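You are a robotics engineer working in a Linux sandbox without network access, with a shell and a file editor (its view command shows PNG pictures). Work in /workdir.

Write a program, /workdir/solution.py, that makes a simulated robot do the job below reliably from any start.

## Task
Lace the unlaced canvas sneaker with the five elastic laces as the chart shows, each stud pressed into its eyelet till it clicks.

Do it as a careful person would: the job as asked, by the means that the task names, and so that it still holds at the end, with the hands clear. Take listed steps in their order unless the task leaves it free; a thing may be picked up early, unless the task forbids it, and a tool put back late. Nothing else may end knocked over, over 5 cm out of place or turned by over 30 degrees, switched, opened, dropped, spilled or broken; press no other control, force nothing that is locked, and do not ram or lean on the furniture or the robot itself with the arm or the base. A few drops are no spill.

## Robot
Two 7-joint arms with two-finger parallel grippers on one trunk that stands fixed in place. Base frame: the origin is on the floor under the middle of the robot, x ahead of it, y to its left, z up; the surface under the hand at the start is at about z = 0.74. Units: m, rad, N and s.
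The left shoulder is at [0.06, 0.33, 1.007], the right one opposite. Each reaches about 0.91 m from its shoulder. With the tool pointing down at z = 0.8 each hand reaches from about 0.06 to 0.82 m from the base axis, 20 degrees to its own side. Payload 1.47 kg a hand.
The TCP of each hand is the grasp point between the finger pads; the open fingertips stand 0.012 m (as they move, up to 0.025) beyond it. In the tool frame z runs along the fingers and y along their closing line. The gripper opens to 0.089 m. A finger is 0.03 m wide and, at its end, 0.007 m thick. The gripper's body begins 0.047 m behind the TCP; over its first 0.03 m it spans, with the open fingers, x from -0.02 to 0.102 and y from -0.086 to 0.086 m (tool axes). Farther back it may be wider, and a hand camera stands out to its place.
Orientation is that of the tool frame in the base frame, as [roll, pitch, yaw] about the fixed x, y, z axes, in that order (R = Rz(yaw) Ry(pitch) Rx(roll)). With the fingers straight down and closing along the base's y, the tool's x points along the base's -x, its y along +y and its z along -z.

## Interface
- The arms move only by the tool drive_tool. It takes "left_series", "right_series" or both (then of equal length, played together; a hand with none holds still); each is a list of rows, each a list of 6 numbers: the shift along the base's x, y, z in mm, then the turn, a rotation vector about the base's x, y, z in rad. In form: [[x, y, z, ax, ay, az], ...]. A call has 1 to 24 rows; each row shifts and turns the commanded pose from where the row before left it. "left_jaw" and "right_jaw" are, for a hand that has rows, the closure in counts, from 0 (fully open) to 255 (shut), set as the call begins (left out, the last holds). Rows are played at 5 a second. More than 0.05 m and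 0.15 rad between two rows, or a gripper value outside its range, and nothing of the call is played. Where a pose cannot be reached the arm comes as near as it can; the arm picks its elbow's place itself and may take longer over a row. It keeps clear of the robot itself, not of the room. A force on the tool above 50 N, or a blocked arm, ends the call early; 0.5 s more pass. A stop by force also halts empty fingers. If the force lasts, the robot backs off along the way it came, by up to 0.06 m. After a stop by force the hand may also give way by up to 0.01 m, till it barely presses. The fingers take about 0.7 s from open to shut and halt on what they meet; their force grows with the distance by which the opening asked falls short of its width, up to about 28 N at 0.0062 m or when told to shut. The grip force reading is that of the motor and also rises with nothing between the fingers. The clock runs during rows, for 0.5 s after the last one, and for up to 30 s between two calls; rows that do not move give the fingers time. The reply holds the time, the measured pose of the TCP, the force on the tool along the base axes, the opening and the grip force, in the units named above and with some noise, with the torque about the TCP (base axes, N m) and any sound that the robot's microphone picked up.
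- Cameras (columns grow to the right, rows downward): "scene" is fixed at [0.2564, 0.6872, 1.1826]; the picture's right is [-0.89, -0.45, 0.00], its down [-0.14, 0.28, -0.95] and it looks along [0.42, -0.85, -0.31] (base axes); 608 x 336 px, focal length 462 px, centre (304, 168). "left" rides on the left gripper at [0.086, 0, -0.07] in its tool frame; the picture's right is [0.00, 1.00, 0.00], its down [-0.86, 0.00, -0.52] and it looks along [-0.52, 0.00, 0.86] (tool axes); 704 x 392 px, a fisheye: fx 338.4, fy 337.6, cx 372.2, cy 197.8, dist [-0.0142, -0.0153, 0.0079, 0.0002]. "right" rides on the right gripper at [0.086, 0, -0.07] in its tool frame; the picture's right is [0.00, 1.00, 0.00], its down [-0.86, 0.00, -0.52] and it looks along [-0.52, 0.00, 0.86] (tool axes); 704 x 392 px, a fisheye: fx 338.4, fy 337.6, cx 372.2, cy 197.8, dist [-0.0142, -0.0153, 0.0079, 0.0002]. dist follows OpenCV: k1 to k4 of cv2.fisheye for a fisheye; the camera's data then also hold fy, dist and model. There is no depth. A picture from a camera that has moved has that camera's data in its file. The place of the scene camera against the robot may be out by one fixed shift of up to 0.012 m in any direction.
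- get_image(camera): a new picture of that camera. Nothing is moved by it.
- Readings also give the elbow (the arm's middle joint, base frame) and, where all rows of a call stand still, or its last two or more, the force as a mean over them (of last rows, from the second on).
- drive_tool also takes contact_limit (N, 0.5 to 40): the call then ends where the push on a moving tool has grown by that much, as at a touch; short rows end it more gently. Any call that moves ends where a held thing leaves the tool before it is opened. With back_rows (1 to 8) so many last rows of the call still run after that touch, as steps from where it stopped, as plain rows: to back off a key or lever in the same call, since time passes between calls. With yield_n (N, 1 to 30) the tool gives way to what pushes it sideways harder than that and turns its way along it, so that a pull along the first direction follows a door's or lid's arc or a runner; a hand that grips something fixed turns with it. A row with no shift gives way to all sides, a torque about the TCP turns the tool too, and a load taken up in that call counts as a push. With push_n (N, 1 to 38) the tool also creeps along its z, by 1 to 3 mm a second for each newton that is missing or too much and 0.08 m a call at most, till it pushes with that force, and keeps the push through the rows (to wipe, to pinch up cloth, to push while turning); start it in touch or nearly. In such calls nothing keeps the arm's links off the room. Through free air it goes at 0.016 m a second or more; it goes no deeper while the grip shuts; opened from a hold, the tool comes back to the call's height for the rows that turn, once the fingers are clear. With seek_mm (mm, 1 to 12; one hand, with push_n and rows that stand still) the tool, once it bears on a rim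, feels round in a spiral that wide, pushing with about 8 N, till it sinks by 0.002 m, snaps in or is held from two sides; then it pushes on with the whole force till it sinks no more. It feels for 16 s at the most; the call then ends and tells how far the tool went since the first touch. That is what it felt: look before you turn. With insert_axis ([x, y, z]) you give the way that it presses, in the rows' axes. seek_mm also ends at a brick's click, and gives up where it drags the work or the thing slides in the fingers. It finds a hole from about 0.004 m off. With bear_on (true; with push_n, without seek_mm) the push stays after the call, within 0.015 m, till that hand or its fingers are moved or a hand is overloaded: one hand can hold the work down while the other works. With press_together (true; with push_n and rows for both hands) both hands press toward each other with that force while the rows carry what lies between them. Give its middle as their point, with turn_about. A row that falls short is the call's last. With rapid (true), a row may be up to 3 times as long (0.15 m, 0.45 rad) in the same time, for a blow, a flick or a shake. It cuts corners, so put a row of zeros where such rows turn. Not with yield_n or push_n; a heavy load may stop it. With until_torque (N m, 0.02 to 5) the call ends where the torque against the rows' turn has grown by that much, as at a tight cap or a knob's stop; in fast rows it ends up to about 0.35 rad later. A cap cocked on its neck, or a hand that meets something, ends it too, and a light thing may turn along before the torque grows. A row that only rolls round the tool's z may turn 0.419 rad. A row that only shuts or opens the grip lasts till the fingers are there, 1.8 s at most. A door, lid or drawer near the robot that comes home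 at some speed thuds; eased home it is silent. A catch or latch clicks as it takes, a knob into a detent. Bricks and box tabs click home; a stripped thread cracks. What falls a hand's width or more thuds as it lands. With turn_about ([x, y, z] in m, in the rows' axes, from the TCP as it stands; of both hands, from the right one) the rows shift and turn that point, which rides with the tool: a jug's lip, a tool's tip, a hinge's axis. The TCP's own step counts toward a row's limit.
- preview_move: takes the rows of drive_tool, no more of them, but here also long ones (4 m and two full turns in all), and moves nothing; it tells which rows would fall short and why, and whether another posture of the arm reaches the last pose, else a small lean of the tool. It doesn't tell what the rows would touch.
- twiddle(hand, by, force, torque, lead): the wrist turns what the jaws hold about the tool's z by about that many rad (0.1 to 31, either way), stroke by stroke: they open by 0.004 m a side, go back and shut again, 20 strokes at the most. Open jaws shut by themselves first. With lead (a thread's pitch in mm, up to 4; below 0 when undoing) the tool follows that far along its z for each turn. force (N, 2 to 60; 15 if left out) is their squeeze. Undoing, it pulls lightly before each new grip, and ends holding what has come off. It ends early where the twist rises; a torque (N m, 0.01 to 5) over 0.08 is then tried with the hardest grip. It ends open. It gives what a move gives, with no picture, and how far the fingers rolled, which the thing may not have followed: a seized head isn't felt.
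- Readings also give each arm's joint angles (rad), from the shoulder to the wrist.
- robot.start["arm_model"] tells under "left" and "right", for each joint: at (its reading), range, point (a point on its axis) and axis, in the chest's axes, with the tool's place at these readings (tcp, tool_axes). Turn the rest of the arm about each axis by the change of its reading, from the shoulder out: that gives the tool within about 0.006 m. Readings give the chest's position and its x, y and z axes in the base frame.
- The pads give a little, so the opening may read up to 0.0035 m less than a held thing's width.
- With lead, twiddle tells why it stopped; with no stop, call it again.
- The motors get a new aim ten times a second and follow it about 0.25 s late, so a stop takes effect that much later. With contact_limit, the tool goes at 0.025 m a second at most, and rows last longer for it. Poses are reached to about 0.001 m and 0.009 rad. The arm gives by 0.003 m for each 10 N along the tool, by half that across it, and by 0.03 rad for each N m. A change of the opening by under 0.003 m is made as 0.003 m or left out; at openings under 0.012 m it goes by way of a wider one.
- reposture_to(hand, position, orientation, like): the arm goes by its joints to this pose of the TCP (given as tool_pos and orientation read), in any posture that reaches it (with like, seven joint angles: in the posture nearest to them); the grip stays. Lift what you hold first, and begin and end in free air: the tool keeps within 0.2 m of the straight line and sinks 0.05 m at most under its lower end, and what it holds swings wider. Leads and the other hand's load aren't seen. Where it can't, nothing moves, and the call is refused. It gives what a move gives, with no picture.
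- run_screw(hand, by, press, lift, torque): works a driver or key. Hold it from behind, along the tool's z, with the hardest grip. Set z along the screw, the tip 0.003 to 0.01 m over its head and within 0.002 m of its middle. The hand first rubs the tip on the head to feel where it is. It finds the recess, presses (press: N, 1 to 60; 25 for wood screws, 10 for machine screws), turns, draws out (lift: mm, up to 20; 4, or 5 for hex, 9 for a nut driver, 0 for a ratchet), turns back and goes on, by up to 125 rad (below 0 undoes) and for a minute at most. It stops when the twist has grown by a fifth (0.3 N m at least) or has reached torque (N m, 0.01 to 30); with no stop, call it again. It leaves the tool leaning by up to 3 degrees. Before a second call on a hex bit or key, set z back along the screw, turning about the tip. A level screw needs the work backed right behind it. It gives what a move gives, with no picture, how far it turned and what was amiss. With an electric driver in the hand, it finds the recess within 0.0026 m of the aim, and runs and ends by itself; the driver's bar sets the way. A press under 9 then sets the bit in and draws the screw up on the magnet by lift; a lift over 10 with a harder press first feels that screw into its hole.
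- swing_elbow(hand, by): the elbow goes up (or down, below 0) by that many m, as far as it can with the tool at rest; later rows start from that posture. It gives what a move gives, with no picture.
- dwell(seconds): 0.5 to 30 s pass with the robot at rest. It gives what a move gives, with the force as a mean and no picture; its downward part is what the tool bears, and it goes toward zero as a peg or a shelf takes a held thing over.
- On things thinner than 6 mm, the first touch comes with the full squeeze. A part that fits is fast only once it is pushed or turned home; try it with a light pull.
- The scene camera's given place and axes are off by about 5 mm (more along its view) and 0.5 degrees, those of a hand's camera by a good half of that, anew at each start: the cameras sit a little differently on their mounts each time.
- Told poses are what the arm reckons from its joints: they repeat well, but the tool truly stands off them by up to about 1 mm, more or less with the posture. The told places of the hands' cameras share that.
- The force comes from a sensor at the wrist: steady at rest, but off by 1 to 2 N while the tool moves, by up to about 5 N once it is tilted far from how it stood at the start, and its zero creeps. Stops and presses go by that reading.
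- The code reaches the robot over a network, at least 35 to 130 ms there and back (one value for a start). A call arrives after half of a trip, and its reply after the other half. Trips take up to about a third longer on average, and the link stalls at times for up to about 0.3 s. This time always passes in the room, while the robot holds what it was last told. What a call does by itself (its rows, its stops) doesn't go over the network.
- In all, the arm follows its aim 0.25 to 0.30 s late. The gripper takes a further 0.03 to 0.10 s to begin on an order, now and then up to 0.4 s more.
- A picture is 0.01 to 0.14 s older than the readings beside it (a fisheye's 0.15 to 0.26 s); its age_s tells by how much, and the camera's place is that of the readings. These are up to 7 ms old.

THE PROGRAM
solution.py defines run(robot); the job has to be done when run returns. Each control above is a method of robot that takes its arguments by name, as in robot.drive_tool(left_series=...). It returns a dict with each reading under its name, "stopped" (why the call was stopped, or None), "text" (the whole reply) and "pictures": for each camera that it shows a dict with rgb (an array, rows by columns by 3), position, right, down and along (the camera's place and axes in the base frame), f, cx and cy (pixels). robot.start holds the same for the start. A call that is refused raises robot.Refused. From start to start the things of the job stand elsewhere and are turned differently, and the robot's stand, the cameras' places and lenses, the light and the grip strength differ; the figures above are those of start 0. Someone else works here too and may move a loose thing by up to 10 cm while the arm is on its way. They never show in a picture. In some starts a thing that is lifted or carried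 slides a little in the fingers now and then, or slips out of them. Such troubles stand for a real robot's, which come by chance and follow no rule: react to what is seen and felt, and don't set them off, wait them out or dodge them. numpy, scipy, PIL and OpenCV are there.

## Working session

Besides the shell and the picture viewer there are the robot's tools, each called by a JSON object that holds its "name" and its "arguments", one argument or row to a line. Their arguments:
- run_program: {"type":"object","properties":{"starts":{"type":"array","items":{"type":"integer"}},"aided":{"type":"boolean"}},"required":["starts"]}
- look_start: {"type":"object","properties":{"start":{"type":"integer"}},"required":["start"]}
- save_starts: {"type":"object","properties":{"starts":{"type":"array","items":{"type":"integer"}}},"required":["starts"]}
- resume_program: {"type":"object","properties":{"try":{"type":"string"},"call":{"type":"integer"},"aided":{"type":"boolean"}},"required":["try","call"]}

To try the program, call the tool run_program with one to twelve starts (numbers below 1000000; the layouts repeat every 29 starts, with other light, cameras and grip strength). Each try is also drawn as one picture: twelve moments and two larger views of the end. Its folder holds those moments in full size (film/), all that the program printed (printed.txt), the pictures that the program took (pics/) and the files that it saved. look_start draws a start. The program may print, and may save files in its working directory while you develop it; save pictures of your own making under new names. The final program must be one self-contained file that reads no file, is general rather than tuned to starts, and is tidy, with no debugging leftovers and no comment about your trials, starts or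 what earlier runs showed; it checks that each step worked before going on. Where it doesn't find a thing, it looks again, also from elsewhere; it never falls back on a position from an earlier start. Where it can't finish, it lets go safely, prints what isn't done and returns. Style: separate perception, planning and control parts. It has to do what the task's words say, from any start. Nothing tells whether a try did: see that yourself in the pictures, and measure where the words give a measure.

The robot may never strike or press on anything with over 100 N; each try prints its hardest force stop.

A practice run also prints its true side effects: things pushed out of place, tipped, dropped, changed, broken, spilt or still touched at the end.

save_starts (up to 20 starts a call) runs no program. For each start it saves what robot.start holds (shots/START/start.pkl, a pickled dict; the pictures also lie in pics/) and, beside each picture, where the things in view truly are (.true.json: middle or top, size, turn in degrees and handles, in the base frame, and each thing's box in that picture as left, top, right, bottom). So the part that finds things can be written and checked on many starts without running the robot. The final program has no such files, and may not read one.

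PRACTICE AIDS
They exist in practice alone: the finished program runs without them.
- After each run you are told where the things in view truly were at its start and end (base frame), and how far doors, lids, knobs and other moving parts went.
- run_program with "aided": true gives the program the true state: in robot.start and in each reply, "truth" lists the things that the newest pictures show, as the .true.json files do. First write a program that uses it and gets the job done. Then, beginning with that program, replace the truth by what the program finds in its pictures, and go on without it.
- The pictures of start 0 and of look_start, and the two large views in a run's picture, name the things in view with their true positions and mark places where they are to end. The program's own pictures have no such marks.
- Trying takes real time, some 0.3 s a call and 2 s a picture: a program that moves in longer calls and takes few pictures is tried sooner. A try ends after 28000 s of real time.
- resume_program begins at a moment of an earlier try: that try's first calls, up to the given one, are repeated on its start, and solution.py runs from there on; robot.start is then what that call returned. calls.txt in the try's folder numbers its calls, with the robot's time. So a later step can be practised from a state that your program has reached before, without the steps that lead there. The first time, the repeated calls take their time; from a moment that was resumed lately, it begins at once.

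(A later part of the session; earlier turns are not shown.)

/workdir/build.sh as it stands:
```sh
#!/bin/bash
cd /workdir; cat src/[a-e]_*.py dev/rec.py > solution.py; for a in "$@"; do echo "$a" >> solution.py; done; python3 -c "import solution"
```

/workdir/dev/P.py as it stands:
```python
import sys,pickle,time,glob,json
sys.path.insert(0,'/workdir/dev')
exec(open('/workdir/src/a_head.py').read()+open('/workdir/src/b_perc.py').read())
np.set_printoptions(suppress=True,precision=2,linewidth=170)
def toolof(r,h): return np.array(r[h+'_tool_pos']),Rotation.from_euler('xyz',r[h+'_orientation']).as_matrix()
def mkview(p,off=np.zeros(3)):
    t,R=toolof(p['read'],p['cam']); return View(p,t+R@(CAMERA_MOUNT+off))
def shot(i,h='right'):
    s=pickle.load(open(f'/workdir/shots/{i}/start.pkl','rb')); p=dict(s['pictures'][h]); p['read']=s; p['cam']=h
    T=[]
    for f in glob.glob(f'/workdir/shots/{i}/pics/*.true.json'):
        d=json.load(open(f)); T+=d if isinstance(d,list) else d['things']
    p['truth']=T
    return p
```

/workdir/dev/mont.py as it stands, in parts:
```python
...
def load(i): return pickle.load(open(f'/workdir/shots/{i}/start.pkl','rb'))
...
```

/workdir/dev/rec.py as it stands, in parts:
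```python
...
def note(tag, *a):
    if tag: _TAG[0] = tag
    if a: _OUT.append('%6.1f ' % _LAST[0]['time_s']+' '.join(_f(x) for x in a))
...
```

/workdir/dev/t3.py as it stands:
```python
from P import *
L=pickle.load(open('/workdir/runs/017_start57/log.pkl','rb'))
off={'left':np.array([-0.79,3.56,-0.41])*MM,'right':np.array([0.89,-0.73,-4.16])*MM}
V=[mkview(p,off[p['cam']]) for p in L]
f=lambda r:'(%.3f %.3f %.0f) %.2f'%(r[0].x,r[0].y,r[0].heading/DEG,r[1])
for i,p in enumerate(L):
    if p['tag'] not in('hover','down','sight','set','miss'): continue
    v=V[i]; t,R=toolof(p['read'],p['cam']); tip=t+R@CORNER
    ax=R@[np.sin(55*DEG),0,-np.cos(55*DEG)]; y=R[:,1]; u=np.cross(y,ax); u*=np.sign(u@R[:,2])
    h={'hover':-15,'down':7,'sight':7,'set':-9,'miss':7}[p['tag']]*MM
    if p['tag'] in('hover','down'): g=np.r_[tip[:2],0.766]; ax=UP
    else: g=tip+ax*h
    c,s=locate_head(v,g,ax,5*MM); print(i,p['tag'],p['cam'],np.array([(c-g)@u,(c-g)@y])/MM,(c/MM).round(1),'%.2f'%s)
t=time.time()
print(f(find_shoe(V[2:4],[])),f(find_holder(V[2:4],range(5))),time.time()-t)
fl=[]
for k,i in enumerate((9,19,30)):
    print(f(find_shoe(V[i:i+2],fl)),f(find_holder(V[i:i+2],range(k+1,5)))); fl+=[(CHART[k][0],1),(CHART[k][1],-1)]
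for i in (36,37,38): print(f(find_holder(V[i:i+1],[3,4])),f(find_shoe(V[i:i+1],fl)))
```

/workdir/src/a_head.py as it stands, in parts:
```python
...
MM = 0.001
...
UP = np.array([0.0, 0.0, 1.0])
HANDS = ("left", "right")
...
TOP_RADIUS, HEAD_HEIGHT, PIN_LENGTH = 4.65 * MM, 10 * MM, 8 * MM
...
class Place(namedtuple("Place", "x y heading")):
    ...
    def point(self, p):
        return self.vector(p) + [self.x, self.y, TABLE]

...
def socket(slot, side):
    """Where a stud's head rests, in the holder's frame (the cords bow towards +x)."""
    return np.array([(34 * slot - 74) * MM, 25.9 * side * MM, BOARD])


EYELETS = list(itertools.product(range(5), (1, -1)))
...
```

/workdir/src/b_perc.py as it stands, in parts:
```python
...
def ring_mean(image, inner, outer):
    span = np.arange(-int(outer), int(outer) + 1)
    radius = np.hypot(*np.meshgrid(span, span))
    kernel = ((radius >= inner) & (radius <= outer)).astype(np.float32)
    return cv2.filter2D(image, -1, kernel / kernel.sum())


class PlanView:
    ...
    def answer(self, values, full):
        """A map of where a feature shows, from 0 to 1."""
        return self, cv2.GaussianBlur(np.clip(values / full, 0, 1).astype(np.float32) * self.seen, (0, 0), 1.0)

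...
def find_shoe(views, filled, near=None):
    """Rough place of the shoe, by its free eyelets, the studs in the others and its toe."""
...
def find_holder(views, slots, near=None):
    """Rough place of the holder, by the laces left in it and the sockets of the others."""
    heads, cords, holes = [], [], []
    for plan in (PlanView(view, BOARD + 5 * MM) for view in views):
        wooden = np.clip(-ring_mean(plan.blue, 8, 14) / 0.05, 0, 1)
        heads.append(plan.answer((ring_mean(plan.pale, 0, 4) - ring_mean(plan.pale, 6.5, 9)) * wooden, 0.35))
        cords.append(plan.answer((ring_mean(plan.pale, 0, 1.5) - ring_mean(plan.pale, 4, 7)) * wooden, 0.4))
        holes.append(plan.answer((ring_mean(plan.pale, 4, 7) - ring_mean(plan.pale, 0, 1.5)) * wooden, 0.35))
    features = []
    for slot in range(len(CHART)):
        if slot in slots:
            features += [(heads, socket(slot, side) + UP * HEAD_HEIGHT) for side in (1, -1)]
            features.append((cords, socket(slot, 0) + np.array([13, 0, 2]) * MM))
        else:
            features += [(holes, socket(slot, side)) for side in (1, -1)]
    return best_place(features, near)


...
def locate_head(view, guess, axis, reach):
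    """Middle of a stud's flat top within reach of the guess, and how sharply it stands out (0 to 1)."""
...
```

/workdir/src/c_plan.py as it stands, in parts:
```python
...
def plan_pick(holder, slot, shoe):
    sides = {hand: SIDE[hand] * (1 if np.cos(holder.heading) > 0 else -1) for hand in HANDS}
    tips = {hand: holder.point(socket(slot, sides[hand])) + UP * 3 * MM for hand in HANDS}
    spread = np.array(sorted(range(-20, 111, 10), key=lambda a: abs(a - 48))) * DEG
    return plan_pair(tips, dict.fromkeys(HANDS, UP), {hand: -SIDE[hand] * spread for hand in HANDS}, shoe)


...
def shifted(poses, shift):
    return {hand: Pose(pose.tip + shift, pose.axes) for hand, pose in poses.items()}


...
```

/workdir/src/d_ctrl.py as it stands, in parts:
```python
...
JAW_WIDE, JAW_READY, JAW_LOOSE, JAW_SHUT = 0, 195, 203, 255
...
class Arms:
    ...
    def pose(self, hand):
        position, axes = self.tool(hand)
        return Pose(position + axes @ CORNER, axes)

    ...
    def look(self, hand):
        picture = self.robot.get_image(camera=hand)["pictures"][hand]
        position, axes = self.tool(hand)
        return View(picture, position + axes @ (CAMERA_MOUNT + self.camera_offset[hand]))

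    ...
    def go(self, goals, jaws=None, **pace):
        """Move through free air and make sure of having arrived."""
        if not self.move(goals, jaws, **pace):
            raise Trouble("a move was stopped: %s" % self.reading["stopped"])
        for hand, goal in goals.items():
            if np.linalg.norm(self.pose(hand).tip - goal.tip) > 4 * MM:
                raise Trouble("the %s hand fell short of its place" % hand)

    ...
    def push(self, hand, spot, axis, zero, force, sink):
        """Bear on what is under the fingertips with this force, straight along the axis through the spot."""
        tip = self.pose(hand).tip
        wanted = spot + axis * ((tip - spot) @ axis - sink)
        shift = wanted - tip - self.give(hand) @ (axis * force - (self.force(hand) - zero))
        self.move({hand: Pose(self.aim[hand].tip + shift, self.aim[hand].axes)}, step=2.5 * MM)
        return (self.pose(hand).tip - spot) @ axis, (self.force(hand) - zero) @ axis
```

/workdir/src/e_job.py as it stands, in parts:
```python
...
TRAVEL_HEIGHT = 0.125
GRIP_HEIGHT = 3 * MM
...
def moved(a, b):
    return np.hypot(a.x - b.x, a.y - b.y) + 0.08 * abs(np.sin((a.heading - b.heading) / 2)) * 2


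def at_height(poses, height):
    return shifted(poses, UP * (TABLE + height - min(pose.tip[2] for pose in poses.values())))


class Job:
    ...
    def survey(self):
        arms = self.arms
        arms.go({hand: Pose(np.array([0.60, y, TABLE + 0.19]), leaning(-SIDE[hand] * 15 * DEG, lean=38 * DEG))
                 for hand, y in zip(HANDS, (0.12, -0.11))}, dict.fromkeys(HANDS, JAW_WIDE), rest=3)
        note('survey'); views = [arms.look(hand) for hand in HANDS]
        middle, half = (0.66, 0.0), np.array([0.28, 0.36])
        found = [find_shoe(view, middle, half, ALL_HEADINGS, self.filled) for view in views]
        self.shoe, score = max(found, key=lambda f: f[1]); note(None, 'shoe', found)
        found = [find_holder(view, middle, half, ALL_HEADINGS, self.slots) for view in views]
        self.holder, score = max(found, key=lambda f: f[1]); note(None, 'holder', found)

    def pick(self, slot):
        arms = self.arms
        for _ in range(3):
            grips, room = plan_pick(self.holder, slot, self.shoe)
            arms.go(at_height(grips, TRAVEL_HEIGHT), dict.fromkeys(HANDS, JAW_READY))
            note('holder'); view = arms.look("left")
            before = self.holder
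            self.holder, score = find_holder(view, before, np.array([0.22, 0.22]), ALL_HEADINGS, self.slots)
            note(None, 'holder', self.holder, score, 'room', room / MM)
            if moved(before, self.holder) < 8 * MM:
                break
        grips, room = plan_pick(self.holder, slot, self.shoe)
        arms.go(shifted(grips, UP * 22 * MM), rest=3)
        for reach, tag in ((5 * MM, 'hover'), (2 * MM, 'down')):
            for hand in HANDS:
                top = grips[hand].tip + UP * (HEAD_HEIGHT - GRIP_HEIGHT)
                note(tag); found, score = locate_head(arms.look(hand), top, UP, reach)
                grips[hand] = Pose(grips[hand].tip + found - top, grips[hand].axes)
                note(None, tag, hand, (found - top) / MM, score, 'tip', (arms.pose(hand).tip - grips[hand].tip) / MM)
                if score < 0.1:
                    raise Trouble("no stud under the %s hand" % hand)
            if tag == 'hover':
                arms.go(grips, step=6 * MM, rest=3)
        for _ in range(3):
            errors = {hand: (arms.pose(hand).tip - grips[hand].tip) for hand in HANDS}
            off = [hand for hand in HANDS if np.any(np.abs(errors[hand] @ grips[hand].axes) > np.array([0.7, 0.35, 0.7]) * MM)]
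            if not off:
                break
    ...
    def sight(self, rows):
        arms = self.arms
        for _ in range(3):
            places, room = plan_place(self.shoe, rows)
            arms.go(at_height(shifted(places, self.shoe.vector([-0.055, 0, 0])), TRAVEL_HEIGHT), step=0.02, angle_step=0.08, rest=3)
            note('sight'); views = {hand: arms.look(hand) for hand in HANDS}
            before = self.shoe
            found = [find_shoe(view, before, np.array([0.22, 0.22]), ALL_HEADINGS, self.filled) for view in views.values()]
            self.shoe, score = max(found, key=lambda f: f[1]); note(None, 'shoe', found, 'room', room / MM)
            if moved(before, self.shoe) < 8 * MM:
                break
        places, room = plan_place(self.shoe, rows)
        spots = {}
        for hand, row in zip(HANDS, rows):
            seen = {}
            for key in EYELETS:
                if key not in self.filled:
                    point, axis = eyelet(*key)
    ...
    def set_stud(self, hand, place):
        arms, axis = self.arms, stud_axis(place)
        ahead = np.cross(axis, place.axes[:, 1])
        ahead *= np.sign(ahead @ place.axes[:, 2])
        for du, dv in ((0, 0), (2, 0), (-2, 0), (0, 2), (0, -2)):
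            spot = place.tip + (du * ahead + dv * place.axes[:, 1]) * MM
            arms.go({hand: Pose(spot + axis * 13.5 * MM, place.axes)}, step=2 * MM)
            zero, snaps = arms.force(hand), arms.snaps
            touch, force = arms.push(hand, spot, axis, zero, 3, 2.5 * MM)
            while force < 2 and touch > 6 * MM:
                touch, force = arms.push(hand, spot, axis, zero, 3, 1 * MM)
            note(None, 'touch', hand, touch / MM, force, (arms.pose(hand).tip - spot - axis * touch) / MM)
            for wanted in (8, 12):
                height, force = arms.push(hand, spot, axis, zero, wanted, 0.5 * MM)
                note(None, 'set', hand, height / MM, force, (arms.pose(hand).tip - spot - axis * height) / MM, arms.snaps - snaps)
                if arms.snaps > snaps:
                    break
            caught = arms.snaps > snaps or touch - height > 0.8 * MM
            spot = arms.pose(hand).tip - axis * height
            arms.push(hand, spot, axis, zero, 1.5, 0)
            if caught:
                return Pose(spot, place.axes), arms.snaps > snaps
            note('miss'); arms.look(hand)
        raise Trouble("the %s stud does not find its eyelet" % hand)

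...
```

```bash
cd /workdir && python3 - <<'EOF'
s=open('src/b_perc.py').read()
a=s.index('        wooden = np.clip('); b=s.index('    features = []\n    for slot')
s=s[:a]+'''        tint = ring_mean(plan.blue, 8, 13) / np.median(plan.blue[plan.seen])
        wooden = np.clip(np.minimum(tint - 0.15, 0.95 - tint) / 0.15, 0, 1)
        disc = cv2.erode(cv2.GaussianBlur(plan.pale, (0, 0), 0.7), cv2.getStructuringElement(cv2.MORPH_ELLIPSE, (6, 6)))
        heads.append(plan.answer(cv2.dilate(disc - ring_mean(plan.pale, 6.5, 9), None) * wooden, 0.25))
        cords.append(plan.answer((ring_mean(plan.pale, 0, 1.5) - ring_mean(plan.pale, 4, 7)) * wooden, 0.4))
        holes.append(plan.answer((ring_mean(plan.pale, 4, 7) - ring_mean(plan.pale, 0, 1.5)) * wooden, 0.35))
'''+s[b:]
open('src/b_perc.py','w').write(s)
s=open('src/e_job.py').read()
a=s.index("        middle, half = (0.66"); b=s.index("        grips, room = plan_pick(self.holder, slot, self.shoe)\n        arms.go(shifted(grips, UP * 22")
s=s[:a]+'''        self.shoe, score = find_shoe(views, self.filled, self.shoe); note(None, 'shoe', self.shoe, score)
        self.holder, score = find_holder(views, self.slots, self.holder); note(None, 'holder', self.holder, score)

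    def pick(self, slot):
        arms = self.arms
        for _ in range(3):
            grips, room = plan_pick(self.holder, slot, self.shoe)
            arms.go(at_height(grips, TRAVEL_HEIGHT), dict.fromkeys(HANDS, JAW_READY))
            note('holder'); view = arms.look("left")
            top = grips["left"].tip + UP * (HEAD_HEIGHT - GRIP_HEIGHT)
            found, score = locate_head(view, top, UP, 6 * MM)
            note(None, 'head', (found - top) / MM, score, 'room', room / MM)
            if score > 0.4:
                break
            self.survey()
'''+s[b:]
s=s.replace("((5 * MM, 'hover')","((6 * MM, 'hover')").replace("if score < 0.1:","if score < 0.4:")
a=s.index("            found = [find_shoe(view, before"); b=s.index("            if moved(before, self.shoe)")
s=s[:a]+"            self.shoe, score = find_shoe(views.values(), self.filled, before); note(None, 'shoe', self.shoe, score, 'room', room / MM)\n"+s[b:]
s=s.replace('''                height, force = arms.push(hand, spot, axis, zero, wanted, 0.5 * MM)
''','''                height, force = arms.push(hand, arms.pose(hand).tip - axis * height, axis, zero, wanted, 0.5 * MM)
''').replace('''            for wanted in (8, 12):''','''            height = touch
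            for wanted in (8, 12):''')
open('src/e_job.py','w').write(s)
EOF
cd dev && python3 t3.py | tail -7; cat > t1.py <<'EOF'
from P import *
for i in range(0,29):
    p=shot(i); v=mkview(p); t=time.time()
    pl,s=find_shoe([v],[])
    ph,sh=find_holder([v],range(5))
    T={t['name']:t for t in p['truth']}
    a=T.get('unlaced canvas sneaker'); b=T.get('lace holder')
    st=np.array([t['centre'] for t in p['truth'] if t['name']=='lace stud'])
    e=np.mean([np.linalg.norm(ph.point([socket(*k) for k in EYELETS])[:,:2]-q[:2],axis=1).min() for q in st])
    print(i,'%.2f'%s,a and '%.0f'%(1000*np.hypot(pl.x-a['centre'][0],pl.y-a['centre'][1])),'| %.2f'%sh,'%.0f'%(e*1000),end=';  ')
EOF
python3 t1.py; cd ..; ./build.sh "LACES = 5"
```

```text
(0.642 -0.078 -3) 0.97 (0.646 0.076 -12) 0.83 2.1845009326934814
(0.642 -0.076 -6) 0.86 (0.596 0.136 -21) 0.44
(0.642 -0.076 -3) 0.90 (0.610 0.144 -27) 0.46
(0.642 -0.076 -3) 0.94 (0.632 0.074 171) 0.52
(0.572 -0.056 45) 0.39 (0.880 -0.032 -75) 0.56
(0.884 -0.106 -84) 0.35 (0.640 -0.078 -3) 0.96
(0.548 -0.194 -135) 0.38 (0.642 -0.082 -9) 0.59
0 0.49 17 | 0.68 5;  1 0.51 15 | 0.35 33;  2 0.48 7 | 0.41 21;  3 0.42 None | 0.56 11;  4 0.52 8 | 0.36 12;  5 0.52 17 | 0.41 18;  6 0.43 11 | 0.61 12;  7 0.53 None | 0.56 26;  8 0.48 14 | 0.63 4;  9 0.46 19 | 0.37 29;  10 0.39 None | 0.71 1;  11 0.50 None | 0.44 17;  12 0.54 None | 0.59 7;  13 0.45 None | 0.51 2;  14 0.51 16 | 0.44 5;  15 0.65 6 | 0.59 7;  16 0.53 14 | 0.75 3;  17 0.40 16 | 0.53 9;  18 0.50 None | 0.36 6;  19 0.52 None | 0.53 4;  20 0.49 None | 0.72 7;  21 0.49 12 | 0.71 4;  22 0.48 14 | 0.33 163;  23 0.49 16 | 0.59 2;  24 0.55 16 | 0.70 7;  25 0.48 None | 0.74 5;  26 0.56 13 | 0.50 16;  27 0.50 None | 0.53 15;  28 0.60 16 | 0.52 4;  
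```

{"name": "run_program", "arguments": {
  "starts": [29,32,39,47,56,42,54,43],
  "aided": true
}}

```text
start 29: the program ran to its end; ended at 360 s after 247 calls; force stops 1, the hardest at 50 N; side effects: none; picture: runs/018_start29/film.png
truly, at the start (base frame, m): elastic lace middle [0.585, 0.051, 0.758]; lace stud middle [0.571, 0.075, 0.757], turned -80.0 degrees; lace stud middle [0.58, 0.024, 0.757], turned -80.0 degrees; elastic lace middle [0.619, 0.057, 0.758]; lace stud middle [0.605, 0.081, 0.757], turned -80.0 degrees; lace stud middle [0.614, 0.03, 0.757], turned -80.0 degrees; elastic lace middle [0.652, 0.063, 0.758]; lace stud middle [0.638, 0.087, 0.757], turned -80.0 degrees; lace stud middle [0.647, 0.036, 0.757], turned -80.0 degrees; elastic lace middle [0.686, 0.069, 0.758]; lace stud middle [0.672, 0.093, 0.757], turned -80.0 degrees; elastic lace middle [0.719, 0.075, 0.758]; lace stud middle [0.705, 0.099, 0.757], turned -80.0 degrees; lace stud middle [0.714, 0.048, 0.757], turned -80.0 degrees; lace holder middle [0.649, 0.062, 0.748], turned -80.0 degrees; unlaced canvas sneaker middle [0.707, -0.128, 0.781], turned -106.0 degrees
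truly, at the end (base frame, m): elastic lace middle [0.765, -0.147, 0.798]; lace stud middle [0.77, -0.12, 0.799], turned -53.0 degrees; lace stud middle [0.756, -0.17, 0.8], turned -73.0 degrees; elastic lace middle [0.736, -0.138, 0.799]; lace stud middle [0.751, -0.115, 0.803], turned -49.0 degrees; lace stud middle [0.719, -0.159, 0.806], turned -60.0 degrees; elastic lace middle [0.737, -0.138, 0.801]; lace stud middle [0.733, -0.11, 0.806], turned -49.0 degrees; lace stud middle [0.738, -0.164, 0.803], turned -60.0 degrees; elastic lace middle [0.698, -0.128, 0.805]; lace stud middle [0.714, -0.105, 0.809], turned -49.0 degrees; lace stud middle [0.682, -0.149, 0.813], turned -60.0 degrees; elastic lace middle [0.698, -0.127, 0.808]; lace stud middle [0.695, -0.1, 0.812], turned -70.0 degrees; lace stud middle [0.7, -0.154, 0.809], turned -70.0 degrees; lace holder middle [0.649, 0.062, 0.748], turned -80.0 degrees

start 32: the program ran to its end; ended at 355 s after 238 calls; force stops 0; side effects: none; picture: runs/018_start32/film.png
truly, at the start (base frame, m): elastic lace middle [0.664, 0.085, 0.758]; lace stud middle [0.643, 0.103, 0.757], turned -60.0 degrees; lace stud middle [0.669, 0.058, 0.757], turned -60.0 degrees; elastic lace middle [0.694, 0.102, 0.758]; lace stud middle [0.672, 0.12, 0.757], turned -60.0 degrees; lace stud middle [0.698, 0.075, 0.757], turned -60.0 degrees; elastic lace middle [0.723, 0.119, 0.758]; lace stud middle [0.702, 0.137, 0.757], turned -60.0 degrees; lace stud middle [0.728, 0.092, 0.757], turned -60.0 degrees; elastic lace middle [0.753, 0.136, 0.758]; lace stud middle [0.731, 0.154, 0.757], turned -60.0 degrees; lace stud middle [0.757, 0.108, 0.757], turned -60.0 degrees; elastic lace middle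 [0.782, 0.153, 0.758]; lace stud middle [0.761, 0.17, 0.757], turned -60.0 degrees; lace stud middle [0.787, 0.125, 0.757], turned -60.0 degrees; lace holder middle [0.72, 0.117, 0.748], turned -60.0 degrees
truly, at the end (base frame, m): elastic lace middle [0.762, -0.155, 0.798]; lace stud middle [0.763, -0.129, 0.8], turned -51.0 degrees; lace stud middle [0.759, -0.179, 0.8], turned -71.0 degrees; elastic lace middle [0.733, -0.153, 0.798]; lace stud middle [0.744, -0.127, 0.803], turned -61.0 degrees; lace stud middle [0.72, -0.176, 0.806], turned -71.0 degrees; elastic lace middle [0.738, -0.151, 0.8]; lace stud middle [0.725, -0.125, 0.806], turned -61.0 degrees; lace stud middle [0.739, -0.178, 0.803], turned -71.0 degrees; lace stud middle [0.706, -0.124, 0.809], turned -61.0 degrees; lace stud middle [0.682, -0.173, 0.812], turned -72.0 degrees; elastic lace middle [0.695, -0.148, 0.807]; lace stud middle [0.686, -0.122, 0.812], turned -61.0 degrees; lace stud middle [0.701, -0.174, 0.809], turned -72.0 degrees; unlaced canvas sneaker middle [0.701, -0.147, 0.781], turned -95.0 degrees; lace holder middle [0.72, 0.117, 0.748], turned -60.0 degrees

start 39: the program ran to its end; ended at 34 s after 22 calls; force stops 0; side effects: tieless lace a is still touched; tieless lace b is still touched; picture: runs/018_start39/film.png
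truly, at the start (base frame, m): elastic lace middle [0.507, 0.06, 0.758]; lace stud middle [0.493, 0.083, 0.757], turned -78.0 degrees; lace stud middle [0.503, 0.032, 0.757], turned -78.0 degrees; elastic lace middle [0.541, 0.067, 0.758]; lace stud middle [0.526, 0.09, 0.757], turned -78.0 degrees; lace stud middle [0.537, 0.039, 0.757], turned -78.0 degrees; elastic lace middle [0.574, 0.074, 0.758]; lace stud middle [0.559, 0.097, 0.757], turned -78.0 degrees; lace stud middle [0.57, 0.046, 0.757], turned -78.0 degrees; elastic lace middle [0.607, 0.081, 0.758]; lace stud middle [0.592, 0.104, 0.757], turned -78.0 degrees; lace stud middle [0.603, 0.053, 0.757], turned -78.0 degrees; elastic lace middle [0.641, 0.088, 0.758]; lace stud middle [0.626, 0.111, 0.757], turned -78.0 degrees; lace stud middle [0.636, 0.06, 0.757], turned -78.0 degrees; lace holder middle [0.571, 0.073, 0.748], turned -78.0 degrees
truly, at the end (base frame, m): elastic lace middle [0.746, -0.135, 0.835]; lace stud middle [0.744, -0.107, 0.839], turned -38.0 degrees; lace stud middle [0.744, -0.161, 0.845], turned -69.0 degrees; unlaced canvas sneaker middle [0.7, -0.145, 0.781], turned -76.0 degrees; laced canvas sneaker middle [0.74, -0.311, 0.781], turned -94.0 degrees; lace holder middle [0.571, 0.073, 0.748], turned -78.0 degrees; lacing chart middle [1.02, -0.181, 0.873], turned -91.0 degrees
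 * MM), step=0.015, rest=0)
    ~~~~~~~^^^^^^^^^^^^^^^^^^^^^^^^^^^^^^^^^^^^^^^^^^^^^^^^^^
  File "solution.py", line 448, in go
    raise Trouble("the %s hand fell short of its place" % hand)
<run_path>.Trouble: the left hand fell short of its place

start 47: the program ran to its end; ended at 357 s after 257 calls; force stops 0; side effects: none; picture: runs/018_start47/film.png
truly, at the start (base frame, m): elastic lace middle [0.644, 0.095, 0.758]; lace stud middle [0.634, 0.121, 0.757], turned -90.0 degrees; lace stud middle [0.634, 0.069, 0.757], turned -90.0 degrees; elastic lace middle [0.678, 0.095, 0.758]; lace stud middle [0.668, 0.121, 0.757], turned -90.0 degrees; elastic lace middle [0.712, 0.096, 0.758]; lace stud middle [0.702, 0.122, 0.757], turned -90.0 degrees; elastic lace middle [0.746, 0.096, 0.758]; lace stud middle [0.736, 0.122, 0.757], turned -90.0 degrees; elastic lace middle [0.78, 0.096, 0.758]; lace stud middle [0.77, 0.122, 0.757], turned -90.0 degrees; unlaced canvas sneaker middle [0.689, -0.114, 0.781], turned -102.0 degrees; laced canvas sneaker middle [0.74, -0.312, 0.781], turned -94.0 degrees
truly, at the end (base frame, m): elastic lace middle [0.747, -0.129, 0.798]; lace stud middle [0.751, -0.103, 0.799], turned -66.0 degrees; lace stud middle [0.741, -0.153, 0.8], turned -97.0 degrees; elastic lace middle [0.722, -0.125, 0.799]; lace stud middle [0.733, -0.099, 0.804], turned -67.0 degrees; lace stud middle [0.703, -0.145, 0.806], turned -77.0 degrees; elastic lace middle [0.721, -0.12, 0.799]; lace stud middle [0.714, -0.095, 0.806], turned -67.0 degrees; lace stud middle [0.722, -0.149, 0.803], turned -88.0 degrees; elastic lace middle [0.681, -0.114, 0.804]; lace stud middle [0.695, -0.091, 0.809], turned -67.0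 degrees; lace stud middle [0.665, -0.137, 0.813], turned -97.0 degrees; elastic lace middle [0.686, -0.113, 0.806]; lace stud middle [0.676, -0.087, 0.812], turned -67.0 degrees; lace stud middle [0.684, -0.141, 0.809], turned -99.0 degrees; unlaced canvas sneaker middle [0.688, -0.114, 0.781], turned -102.0 degrees

start 56: the program ran to its end; ended at 31 s after 22 calls; force stops 0; side effects: tieless lace a is still touched; tieless lace b is still touched; picture: runs/018_start56/film.png
truly, at the start (base frame, m): elastic lace middle [0.657, -0.006, 0.758]; lace stud middle [0.661, -0.033, 0.757], turned -61.0 degrees; elastic lace middle [0.687, 0.011, 0.758]; lace stud middle [0.691, -0.017, 0.757], turned -61.0 degrees; elastic lace middle [0.717, 0.027, 0.758]; elastic lace middle [0.747, 0.044, 0.758]; elastic lace middle [0.776, 0.06, 0.758]; unlaced canvas sneaker middle [0.684, -0.148, 0.781], turned -82.0 degrees; laced canvas sneaker middle [0.74, -0.312, 0.781], turned -94.0 degrees; lace holder middle [0.714, 0.026, 0.748], turned -61.0 degrees
truly, at the end (base frame, m): elastic lace middle [0.733, -0.143, 0.833]; lace stud middle [0.731, -0.115, 0.839], turned -28.0 degrees; lace stud middle [0.733, -0.171, 0.84], turned -27.0 degrees; elastic lace middle [0.687, 0.011, 0.758]; lace stud middle [0.666, 0.029, 0.757], turned -61.0 degrees; lace stud middle [0.691, -0.017, 0.757], turned -61.0 degrees; elastic lace middle [0.717, 0.027, 0.758]; lace stud middle [0.696, 0.045, 0.757], turned -61.0 degrees; lace stud middle [0.721, 0.0, 0.757], turned -61.0 degrees; elastic lace middle [0.747, 0.044, 0.758]; lace stud middle [0.725, 0.062, 0.757], turned -61.0 degrees; lace stud middle [0.751, 0.016, 0.757], turned -61.0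 degrees; elastic lace middle [0.776, 0.06, 0.758]; lace stud middle [0.755, 0.078, 0.757], turned -61.0 degrees; lace stud middle [0.78, 0.033, 0.757], turned -61.0 degrees; unlaced canvas sneaker middle [0.684, -0.148, 0.781], turned -82.0 degrees
 * MM), step=0.015, rest=0)
    ~~~~~~~^^^^^^^^^^^^^^^^^^^^^^^^^^^^^^^^^^^^^^^^^^^^^^^^^^
  File "solution.py", line 448, in go
    raise Trouble("the %s hand fell short of its place" % hand)
<run_path>.Trouble: the left hand fell short of its place

start 42: the program ran to its end; ended at 356 s after 257 calls; force stops 2, the hardest at 50 N; side effects: none; picture: runs/018_start42/film.png
truly, at the start (base frame, m): elastic lace middle [0.629, 0.14, 0.758]; lace stud middle [0.633, 0.167, 0.757], turned -121.0 degrees; lace stud middle [0.607, 0.122, 0.757], turned -121.0 degrees; elastic lace middle [0.658, 0.122, 0.758]; lace stud middle [0.663, 0.15, 0.757], turned -121.0 degrees; lace stud middle [0.636, 0.105, 0.757], turned -121.0 degrees; elastic lace middle [0.687, 0.105, 0.758]; lace stud middle [0.692, 0.132, 0.757], turned -121.0 degrees; lace stud middle [0.665, 0.088, 0.757], turned -121.0 degrees; elastic lace middle [0.716, 0.088, 0.758]; lace stud middle [0.721, 0.115, 0.757], turned -121.0 degrees; lace stud middle [0.695, 0.07, 0.757], turned -121.0 degrees; elastic lace middle [0.746, 0.07, 0.758]; lace stud middle [0.75, 0.098, 0.757], turned -121.0 degrees; lace stud middle [0.724, 0.053, 0.757], turned -121.0 degrees; unlaced canvas sneaker middle [0.66, -0.069, 0.781], turned -96.0 degrees
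truly, at the end (base frame, m): elastic lace middle [0.72, -0.078, 0.798]; lace stud middle [0.721, -0.051, 0.8], turned -90.0 degrees; lace stud middle [0.715, -0.102, 0.8], turned -123.0 degrees; elastic lace middle [0.691, -0.075, 0.799]; lace stud middle [0.702, -0.049, 0.803], turned -111.0 degrees; lace stud middle [0.677, -0.098, 0.806], turned -113.0 degrees; elastic lace middle [0.695, -0.073, 0.8]; lace stud middle [0.682, -0.047, 0.806], turned -111.0 degrees; lace stud middle [0.696, -0.1, 0.803], turned -98.0 degrees; elastic lace middle [0.654, -0.072, 0.804]; lace stud middle [0.663, -0.045, 0.809], turned -81.0 degrees; lace stud middle [0.638, -0.093, 0.812], turned -96.0 degrees; elastic lace middle [0.657, -0.068, 0.806]; lace stud middle [0.644, -0.043, 0.812], turned -81.0 degrees; lace stud middle [0.658, -0.096, 0.809], turned -82.0 degrees; unlaced canvas sneaker middle [0.658, -0.069, 0.781], turned -96.0 degrees

start 54: the program ran to its end; ended at 35 s after 25 calls; force stops 0; side effects: tieless lace a is still touched; tieless lace b is still touched; picture: runs/018_start54/film.png
truly, at the start (base frame, m): elastic lace middle [0.502, 0.041, 0.758]; lace stud middle [0.48, 0.058, 0.757], turned -57.0 degrees; lace stud middle [0.508, 0.014, 0.757], turned -57.0 degrees; elastic lace middle [0.53, 0.06, 0.758]; lace stud middle [0.508, 0.076, 0.757], turned -57.0 degrees; lace stud middle [0.536, 0.033, 0.757], turned -57.0 degrees; elastic lace middle [0.559, 0.078, 0.758]; lace stud middle [0.537, 0.095, 0.757], turned -57.0 degrees; lace stud middle [0.565, 0.051, 0.757], turned -57.0 degrees; elastic lace middle [0.588, 0.097, 0.758]; lace stud middle [0.565, 0.113, 0.757], turned -57.0 degrees; lace stud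 middle [0.593, 0.069, 0.757], turned -57.0 degrees; elastic lace middle [0.616, 0.115, 0.758]; lace stud middle [0.594, 0.131, 0.757], turned -57.0 degrees; lace stud middle [0.622, 0.088, 0.757], turned -57.0 degrees; lace holder middle [0.556, 0.076, 0.748], turned -57.0 degrees
truly, at the end (base frame, m): elastic lace middle [0.721, -0.133, 0.827]; lace stud middle [0.719, -0.105, 0.832], turned -31.0 degrees; lace stud middle [0.723, -0.159, 0.836], turned -50.0 degrees; elastic lace middle [0.588, 0.097, 0.758]; elastic lace middle [0.616, 0.115, 0.758]; lace stud middle [0.594, 0.132, 0.757], turned -57.0 degrees; lace stud middle [0.622, 0.088, 0.757], turned -57.0 degrees; unlaced canvas sneaker middle [0.664, -0.146, 0.781], turned -76.0 degrees; laced canvas sneaker middle [0.74, -0.311, 0.781], turned -94.0 degrees; lace holder middle [0.556, 0.076, 0.748], turned -57.0 degrees; lacing chart middle [1.014, -0.131, 0.873], turned -88.0 degrees
* MM), step=0.015, rest=0)
    ~~~~~~~^^^^^^^^^^^^^^^^^^^^^^^^^^^^^^^^^^^^^^^^^^^^^^^^^^
  File "solution.py", line 448, in go
    raise Trouble("the %s hand fell short of its place" % hand)
<run_path>.Trouble: the right hand fell short of its place

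start 43: the program ran to its end; ended at 334 s after 243 calls; force stops 0; side effects: none; picture: runs/018_start43/film.png
truly, at the start (base frame, m): elastic lace middle [0.597, 0.121, 0.758]; lace stud middle [0.587, 0.147, 0.757], turned -89.0 degrees; lace stud middle [0.588, 0.095, 0.757], turned -89.0 degrees; elastic lace middle [0.631, 0.122, 0.758]; lace stud middle [0.621, 0.147, 0.757], turned -89.0 degrees; lace stud middle [0.622, 0.095, 0.757], turned -89.0 degrees; elastic lace middle [0.665, 0.122, 0.758]; lace stud middle [0.655, 0.148, 0.757], turned -89.0 degrees; lace stud middle [0.656, 0.096, 0.757], turned -89.0 degrees; elastic lace middle [0.699, 0.123, 0.758]; lace stud middle [0.689, 0.148, 0.757], turned -89.0 degrees; lace stud middle [0.69, 0.096, 0.757], turned -89.0 degrees; elastic lace middle [0.733, 0.123, 0.758]; lace stud middle [0.723, 0.149, 0.757], turned -89.0 degrees; lace stud middle [0.724, 0.097, 0.757], turned -89.0 degrees; unlaced canvas sneaker middle [0.67, -0.046, 0.781], turned -91.0 degrees
truly, at the end (base frame, m): elastic lace middle [0.731, -0.05, 0.798]; lace stud middle [0.73, -0.023, 0.8], turned -54.0 degrees; lace stud middle [0.729, -0.074, 0.8], turned -74.0 degrees; elastic lace middle [0.701, -0.049, 0.799]; lace stud middle [0.71, -0.023, 0.803], turned -54.0 degrees; lace stud middle [0.69, -0.074, 0.806], turned -65.0 degrees; elastic lace middle [0.698, -0.048, 0.8]; lace stud middle [0.691, -0.023, 0.806], turned -44.0 degrees; lace stud middle [0.71, -0.074, 0.803], turned -55.0 degrees; elastic lace middle [0.663, -0.049, 0.805]; lace stud middle [0.672, -0.022, 0.809], turned -44.0 degrees; lace stud middle [0.652, -0.073, 0.812], turned -55.0 degrees; elastic lace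 middle [0.662, -0.048, 0.807]; lace stud middle [0.652, -0.022, 0.812], turned -45.0 degrees; lace stud middle [0.671, -0.073, 0.809], turned -55.0 degrees; lace holder middle [0.661, 0.122, 0.748], turned -89.0 degrees
```

```bash
cd /workdir && python3 - <<'EOF'
import pickle,numpy as np
for s in (39,56,54,29,32,47):
    L=pickle.load(open(f'/workdir/runs/018_start{s}/log.pkl','rb'))
    print(s); k=0
    for i,p in enumerate(L):
        if p['tag'] in('holder','sight','survey','set') and p['cam']=='left':
            print('  ',i,p['tag'],p['call'],np.round(p['read']['left_joint angles'],2).tolist(),np.round(p['read']['right_joint angles'],2).tolist()); k+=1
            if k>=(7 if s<30 else 4): break
EOF
grep -h offset runs/018*/notes.txt | tr '\n' ';'; grep -h -E '^ +[0-9]+\.[0-9] (shoe|holder)' runs/018*/notes.txt | awk '$1<13' | tr '\n' ';'; grep -c miss runs/018*/notes.txt
```

```text
39
   2 survey 6 [0.05, 0.06, 0.29, 2.29, -0.45, 0.14, 0.5] [0.26, 0.07, 0.1, 2.27, -0.44, 0.16, 0.52]
   4 holder 9 [-0.44, 0.04, 0.72, 2.45, 1.6, 0.7, -2.31] [-0.18, 0.3, 0.83, 2.18, -2.82, 0.21, 2.61]
   9 sight 20 [0.47, 0.91, 0.36, 1.11, 2.34, -0.25, -2.32] [-0.36, 1.06, 0.56, 1.02, -2.64, -0.79, 1.92]
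56
   2 survey 6 [0.02, 0.06, 0.32, 2.28, -0.46, 0.15, 0.5] [0.49, 0.07, -0.13, 2.28, -0.39, 0.15, 0.47]
   4 holder 9 [-0.62, 0.91, 1.07, 2.06, -0.49, -0.08, -0.56] [1.16, 0.71, -0.92, 2.08, -0.59, -0.52, 1.0]
   9 sight 20 [0.64, 0.74, 0.06, 1.67, 0.38, -0.21, -0.1] [0.2, 1.04, -0.62, 1.22, -1.5, -1.28, 1.4]
54
   2 survey 6 [0.64, 0.06, -0.29, 2.3, -0.33, 0.14, 0.41] [0.05, 0.08, 0.3, 2.26, -0.51, 0.16, 0.56]
   4 holder 9 [-0.72, 0.35, 1.04, 2.72, -0.46, -0.6, -0.2] [0.42, 0.32, 0.01, 2.48, -0.62, -0.66, 0.24]
   9 sight 23 [0.72, 0.71, 0.07, 1.69, 0.83, -0.27, -0.46] [-0.06, 0.92, -0.14, 1.29, -1.86, -1.07, 1.37]
29
   2 survey 6 [0.72, 0.06, -0.37, 2.3, -0.31, 0.13, 0.39] [0.5, 0.07, -0.14, 2.28, -0.37, 0.14, 0.45]
   4 holder 9 [0.0, 0.31, 0.2, 2.09, 1.3, 0.85, -2.19] [0.83, 0.35, -0.26, 1.99, -2.3, 0.19, 2.52]
   9 sight 21 [0.44, 0.8, 0.16, 1.39, 1.2, 0.32, -1.32] [-0.6, 0.85, 0.91, 1.57, -3.05, -0.2, 2.48]
   11 set 37 [0.44, 1.12, 0.1, 0.96, 1.04, 0.47, -1.19] [-0.47, 1.03, 0.78, 1.3, -2.98, -0.23, 2.37]
   14 holder 55 [-0.12, 0.5, 0.28, 1.83, 1.04, 1.0, -2.13] [0.24, 0.45, 0.43, 1.95, -1.93, 0.51, 2.09]
   19 sight 67 [0.29, 0.79, 0.28, 1.43, 1.16, 0.47, -1.49] [-0.73, 0.78, 0.98, 1.79, -2.76, -0.08, 2.2]
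   21 set 83 [0.35, 1.07, 0.22, 1.05, 1.03, 0.53, -1.34] [-0.58, 0.98, 0.83, 1.51, -2.71, -0.18, 2.05]
32
   2 survey 6 [0.03, 0.06, 0.31, 2.28, -0.46, 0.15, 0.51] [0.04, 0.08, 0.32, 2.26, -0.48, 0.16, 0.54]
   4 holder 9 [-0.81, 0.8, 1.06, 2.23, -0.52, -0.2, -0.47] [-0.03, 0.75, 0.5, 1.81, -0.86, -0.26, 0.27]
   9 sight 20 [0.16, 0.88, 0.54, 1.56, -0.11, -0.08, -0.16] [-0.98, 1.1, 1.17, 1.97, -1.04, 0.09, 0.04]
   11 set 36 [0.19, 1.16, 0.56, 1.19, -0.14, 0.04, -0.26] [-0.84, 1.32, 1.16, 1.7, -1.0, 0.19, -0.13]
47
   2 survey 6 [-0.02, 0.06, 0.36, 2.29, -0.46, 0.15, 0.51] [0.48, 0.07, -0.12, 2.27, -0.39, 0.15, 0.46]
   4 holder 9 [-0.94, 1.0, 1.24, 1.95, 0.04, 0.52, -1.46] [1.13, 0.69, -0.72, 1.97, -0.57, -0.45, 0.89]
   9 sight 20 [-0.16, 0.97, 0.9, 1.59, 0.2, 0.12, -0.88] [0.51, 0.63, -0.58, 1.96, -1.1, -0.71, 1.21]
   11 set 36 [-0.0, 1.2, 0.81, 1.21, 0.14, 0.26, -0.9] [0.37, 0.87, -0.52, 1.64, -1.15, -0.73, 1.31]
   7.0 offset left [1.65 -1.50 -3.99] 0.88;   7.0 offset right [-2.40 1.38 3.24] 0.72;   7.1 offset left [-0.58 0.56 3.39] 0.85;   7.1 offset right [-2.31 2.67 5.69] 0.83;   7.0 offset left [-0.03 1.35 -1.07] 0.72;   7.0 offset right [-2.93 -1.48 3.15] 0.58;   7.1 offset left [-1.72 0.56 -0.52] 0.79;   7.1 offset right [-1.32 1.40 2.50] 0.78;   7.2 offset left [1.11 -1.21 -6.22] 0.76;   7.2 offset right [-0.74 0.16 0.73] 0.70;   7.0 offset left [-2.52 1.15 1.22] 0.69;   7.0 offset right [4.69 -3.01 1.49] 0.70;   6.9 offset left [0.42 0.62 3.00] 0.75;   6.9 offset right [-2.42 -1.30 3.41] 0.55;   7.2 offset left [1.01 -0.79 -2.32] 0.85;   7.2 offset right [1.20 2.09 -2.63] 0.63;   9.8 shoe (0.7080 -0.1280 -15.0) 0.90;   9.8 holder (0.6520 0.0640 9.0) 0.89;  10.0 shoe (0.7000 -0.1480 -6.0) 0.95;  10.0 holder (0.7200 0.1180 30.0) 0.84;   9.7 shoe (0.7020 -0.1460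 15.0) 0.92;   9.7 holder (0.5740 0.0760 12.0) 0.84;   9.8 shoe (0.6620 -0.0700 -6.0) 0.97;   9.8 holder (0.6880 0.1060 -30.0) 0.88;  10.0 shoe (0.6700 -0.0480 0.0) 0.94;  10.0 holder (0.6640 0.1220 0.0) 0.88;   9.7 shoe (0.6900 -0.1160 -12.0) 0.96;   9.7 holder (0.7120 0.0960 0.0) 0.78;   9.6 shoe (0.6640 -0.1460 12.0) 0.94;   9.6 holder (0.5600 0.0760 33.0) 0.81;  10.0 shoe (0.6840 -0.1500 9.0) 0.96;  10.0 holder (0.7180 0.0260 30.0) 0.79;runs/018_start29/notes.txt:0
runs/018_start32/notes.txt:0
runs/018_start39/notes.txt:0
runs/018_start42/notes.txt:2
runs/018_start43/notes.txt:0
runs/018_start47/notes.txt:4
runs/018_start54/notes.txt:0
runs/018_start56/notes.txt:0
```

```bash
cd /workdir && cat > dev/summ.py <<'EOF'
import sys,re,glob,numpy as np
for f in sorted(glob.glob(sys.argv[1]+'/notes.txt')):
    T=open(f).read().split('\n'); print(f.split('/')[-2])
    held=[re.findall(r'held (\w)\w+ \[(.*?)\] (\S+) (\S+)',l) for l in T]; held=[h[0] for h in held if h]
    print('  held',' '.join('%s(%.1f,%.1f)'%(h,float(v.split()[0])*0.574+float(v.split()[2])*0.819,float(v.split()[1])) for h,v,s,g in held))
    o=[];cur=None
    for l in T:
        w=l.split()
        if len(w)>3 and w[1]=='touch': cur=[w[2][0],float(w[3]),float(w[4])]; o.append(cur)
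        if len(w)>3 and w[1]=='set': cur[3:]=[float(w[3]),float(w[4]),w[-1]]
    print('  set',' '.join('%s%.1f>%.1f@%.0f%s'%(c[0],c[1],c[3],c[4],'!' if c[5]!='0' else '') for c in o if len(c)>3))
    o=[];P=[]
    for l in T:
        w=l.split()
        if len(w)>3 and w[1]=='press': P.append((float(w[3]),float(w[4])))
        if len(w)>2 and w[1]=='snap': o.append('%.1f>%.1f@%.0f'%(P[0][0],P[-1][0],P[-2][1] if len(P)>1 else P[0][1])); P=[]
    print('  press',' '.join(o))
    print('  stand',' '.join('%.1f/%s'%(np.linalg.norm(np.array(v.split(),float)),s) for l in T for v,s in re.findall(r'standing \w+ \[(.*?)\] (\S+)',l)))
EOF
python3 dev/summ.py 'runs/018*'
```

```text
018_start29
  held l(0.4,-0.7) r(-0.0,0.1) l(0.4,-0.6) r(-0.1,0.0) l(-0.3,-0.6) r(-0.2,-0.1) l(-0.1,-0.6) r(-0.3,-0.2) l(0.0,-0.7) r(0.8,0.1)
  set l9.9>8.6@11 r10.4>8.2@11 l9.7>7.4@11 r10.4>8.3@11 l9.5>6.7@11 r9.7>6.9@10 l10.6>8.5@11 r10.6>9.7@12 l10.0>7.3@11 r10.4>8.3@11
  press 15.4>9.6@19 15.0>11.5@12 14.1>9.6@11 15.1>10.5@13 14.0>9.8@11 14.5>10.8@15 15.0>9.4@23 16.8>13.2@33 13.7>9.6@11 15.2>10.5@14
  stand 1.8/0.52 0.2/0.84 1.4/0.41 0.5/0.87 0.9/0.62 0.2/0.83 1.1/0.67 0.1/0.88 0.8/0.73 0.8/0.87
018_start32
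  held l(-0.2,-0.2) r(0.8,-0.0) l(-0.0,-0.1) r(0.2,0.3) l(-0.0,-0.1) r(-0.2,0.2) l(-0.1,0.0) r(0.7,0.4) l(0.1,-0.0) r(0.7,0.6)
  set l10.4>8.6@11 r10.5>7.8@11 l9.6>3.1@8! r10.7>8.2@10 l10.7>8.4@11 r11.1>9.4@11 l10.5>8.8@10 r10.2>7.9@11 l10.7>9.0@12 r10.9>9.3@11
  press 14.5>10.0@11 14.2>10.0@11 14.1>10.2@11 14.4>9.8@15 14.9>10.4@15 14.6>9.9@20 14.8>10.4@12 15.0>9.8@20 15.3>10.0@19
  stand 0.5/0.89 1.6/0.41 0.7/0.84 1.1/0.44 0.4/0.89 1.7/0.47 0.2/0.94 1.2/0.45 0.5/0.93 1.3/0.49
018_start39
  held l(0.6,-0.1) r(0.1,4.1)
  set 
  press 
  stand 
018_start42
  held l(-0.5,-0.1) r(0.5,0.2) l(0.0,-0.2) r(0.1,-0.0) l(-0.2,-0.0) r(-0.3,0.1) l(0.1,-0.0) r(0.2,0.1) l(0.1,-0.2) r(-0.7,-0.1)
  set l10.4>8.2@11 r10.7>9.1@12 l10.2>8.6@12 r10.3>8.3@12 l9.5>6.9@10 r10.6>9.2@12 l10.3>8.7@11 r11.6>11.6@13 r11.8>11.7@13 r10.6>9.3@11 l10.0>7.2@10 r8.7>3.6@8!
  press 14.2>10.3@11 15.4>10.6@15 15.7>10.5@22 15.8>10.3@19 14.1>10.1@10 15.4>10.3@19 15.4>10.3@27 15.7>10.8@19 13.7>10.1@9
  stand 0.2/0.74 0.8/0.92 0.4/0.96 0.4/0.91 0.6/0.90 0.3/0.91 0.3/0.95 0.1/0.96 0.3/0.98 1.2/0.95
018_start43
  held l(0.4,-0.1) r(-0.4,0.3) l(0.3,-0.1) r(0.0,0.4) l(0.2,-0.1) r(-0.1,0.6) l(0.6,-0.0) r(-0.3,0.3) l(0.7,-0.2) r(0.6,0.3)
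  set l9.9>7.9@11 r10.5>5.3@8! l10.2>8.8@10 r10.5>7.7@11 l10.2>9.2@11 r10.9>9.1@11 l10.2>9.0@12 r10.5>8.6@11 l10.3>8.4@10 r9.9>7.3@10
  press 15.1>10.5@14 15.3>10.2@19 14.4>10.4@11 15.2>10.0@19 15.5>10.2@19 15.8>10.1@21 15.4>10.2@15 14.6>10.3@11 14.3>10.3@10
  stand 0.6/0.93 1.0/0.74 0.7/0.91 0.3/0.89 0.2/0.95 0.6/0.76 0.7/0.95 0.3/0.92 0.9/0.93 0.8/0.86
018_start47
  held l(-0.5,-0.6) r(-0.3,0.3) l(-0.7,-0.7) r(-0.1,0.0) l(-0.4,-0.6) r(0.3,0.1) l(-0.4,-0.3) r(0.6,0.2) l(-0.3,-0.2) r(-0.5,0.0)
  set l10.6>8.8@11 r10.0>8.4@12 l10.6>5.7@8! r10.9>9.1@11 l12.0>12.0@12 l11.9>11.9@12 l12.0>12.0@13 l12.1>11.9@12 l10.6>8.3@11 r10.3>8.1@12 l9.8>8.5@10 r9.6>4.9@8! l10.5>8.6@11 r10.6>9.2@12
  press 16.0>10.0@18 15.3>10.4@15 15.1>10.3@15 14.6>10.4@10 14.9>10.1@16 15.5>10.5@15 15.0>10.3@14 15.7>10.4@18
  stand 1.0/0.43 0.4/0.80 0.5/0.48 0.2/0.87 0.5/0.79 0.1/0.78 1.0/0.78 0.8/0.93 0.4/0.82 0.2/0.90
018_start54
  held l(-0.0,-0.3) r(-0.2,0.5)
  set 
  press 
  stand 
018_start56
  held l(0.4,-0.3) r(0.3,0.1)
  set 
  press 
  stand 
```

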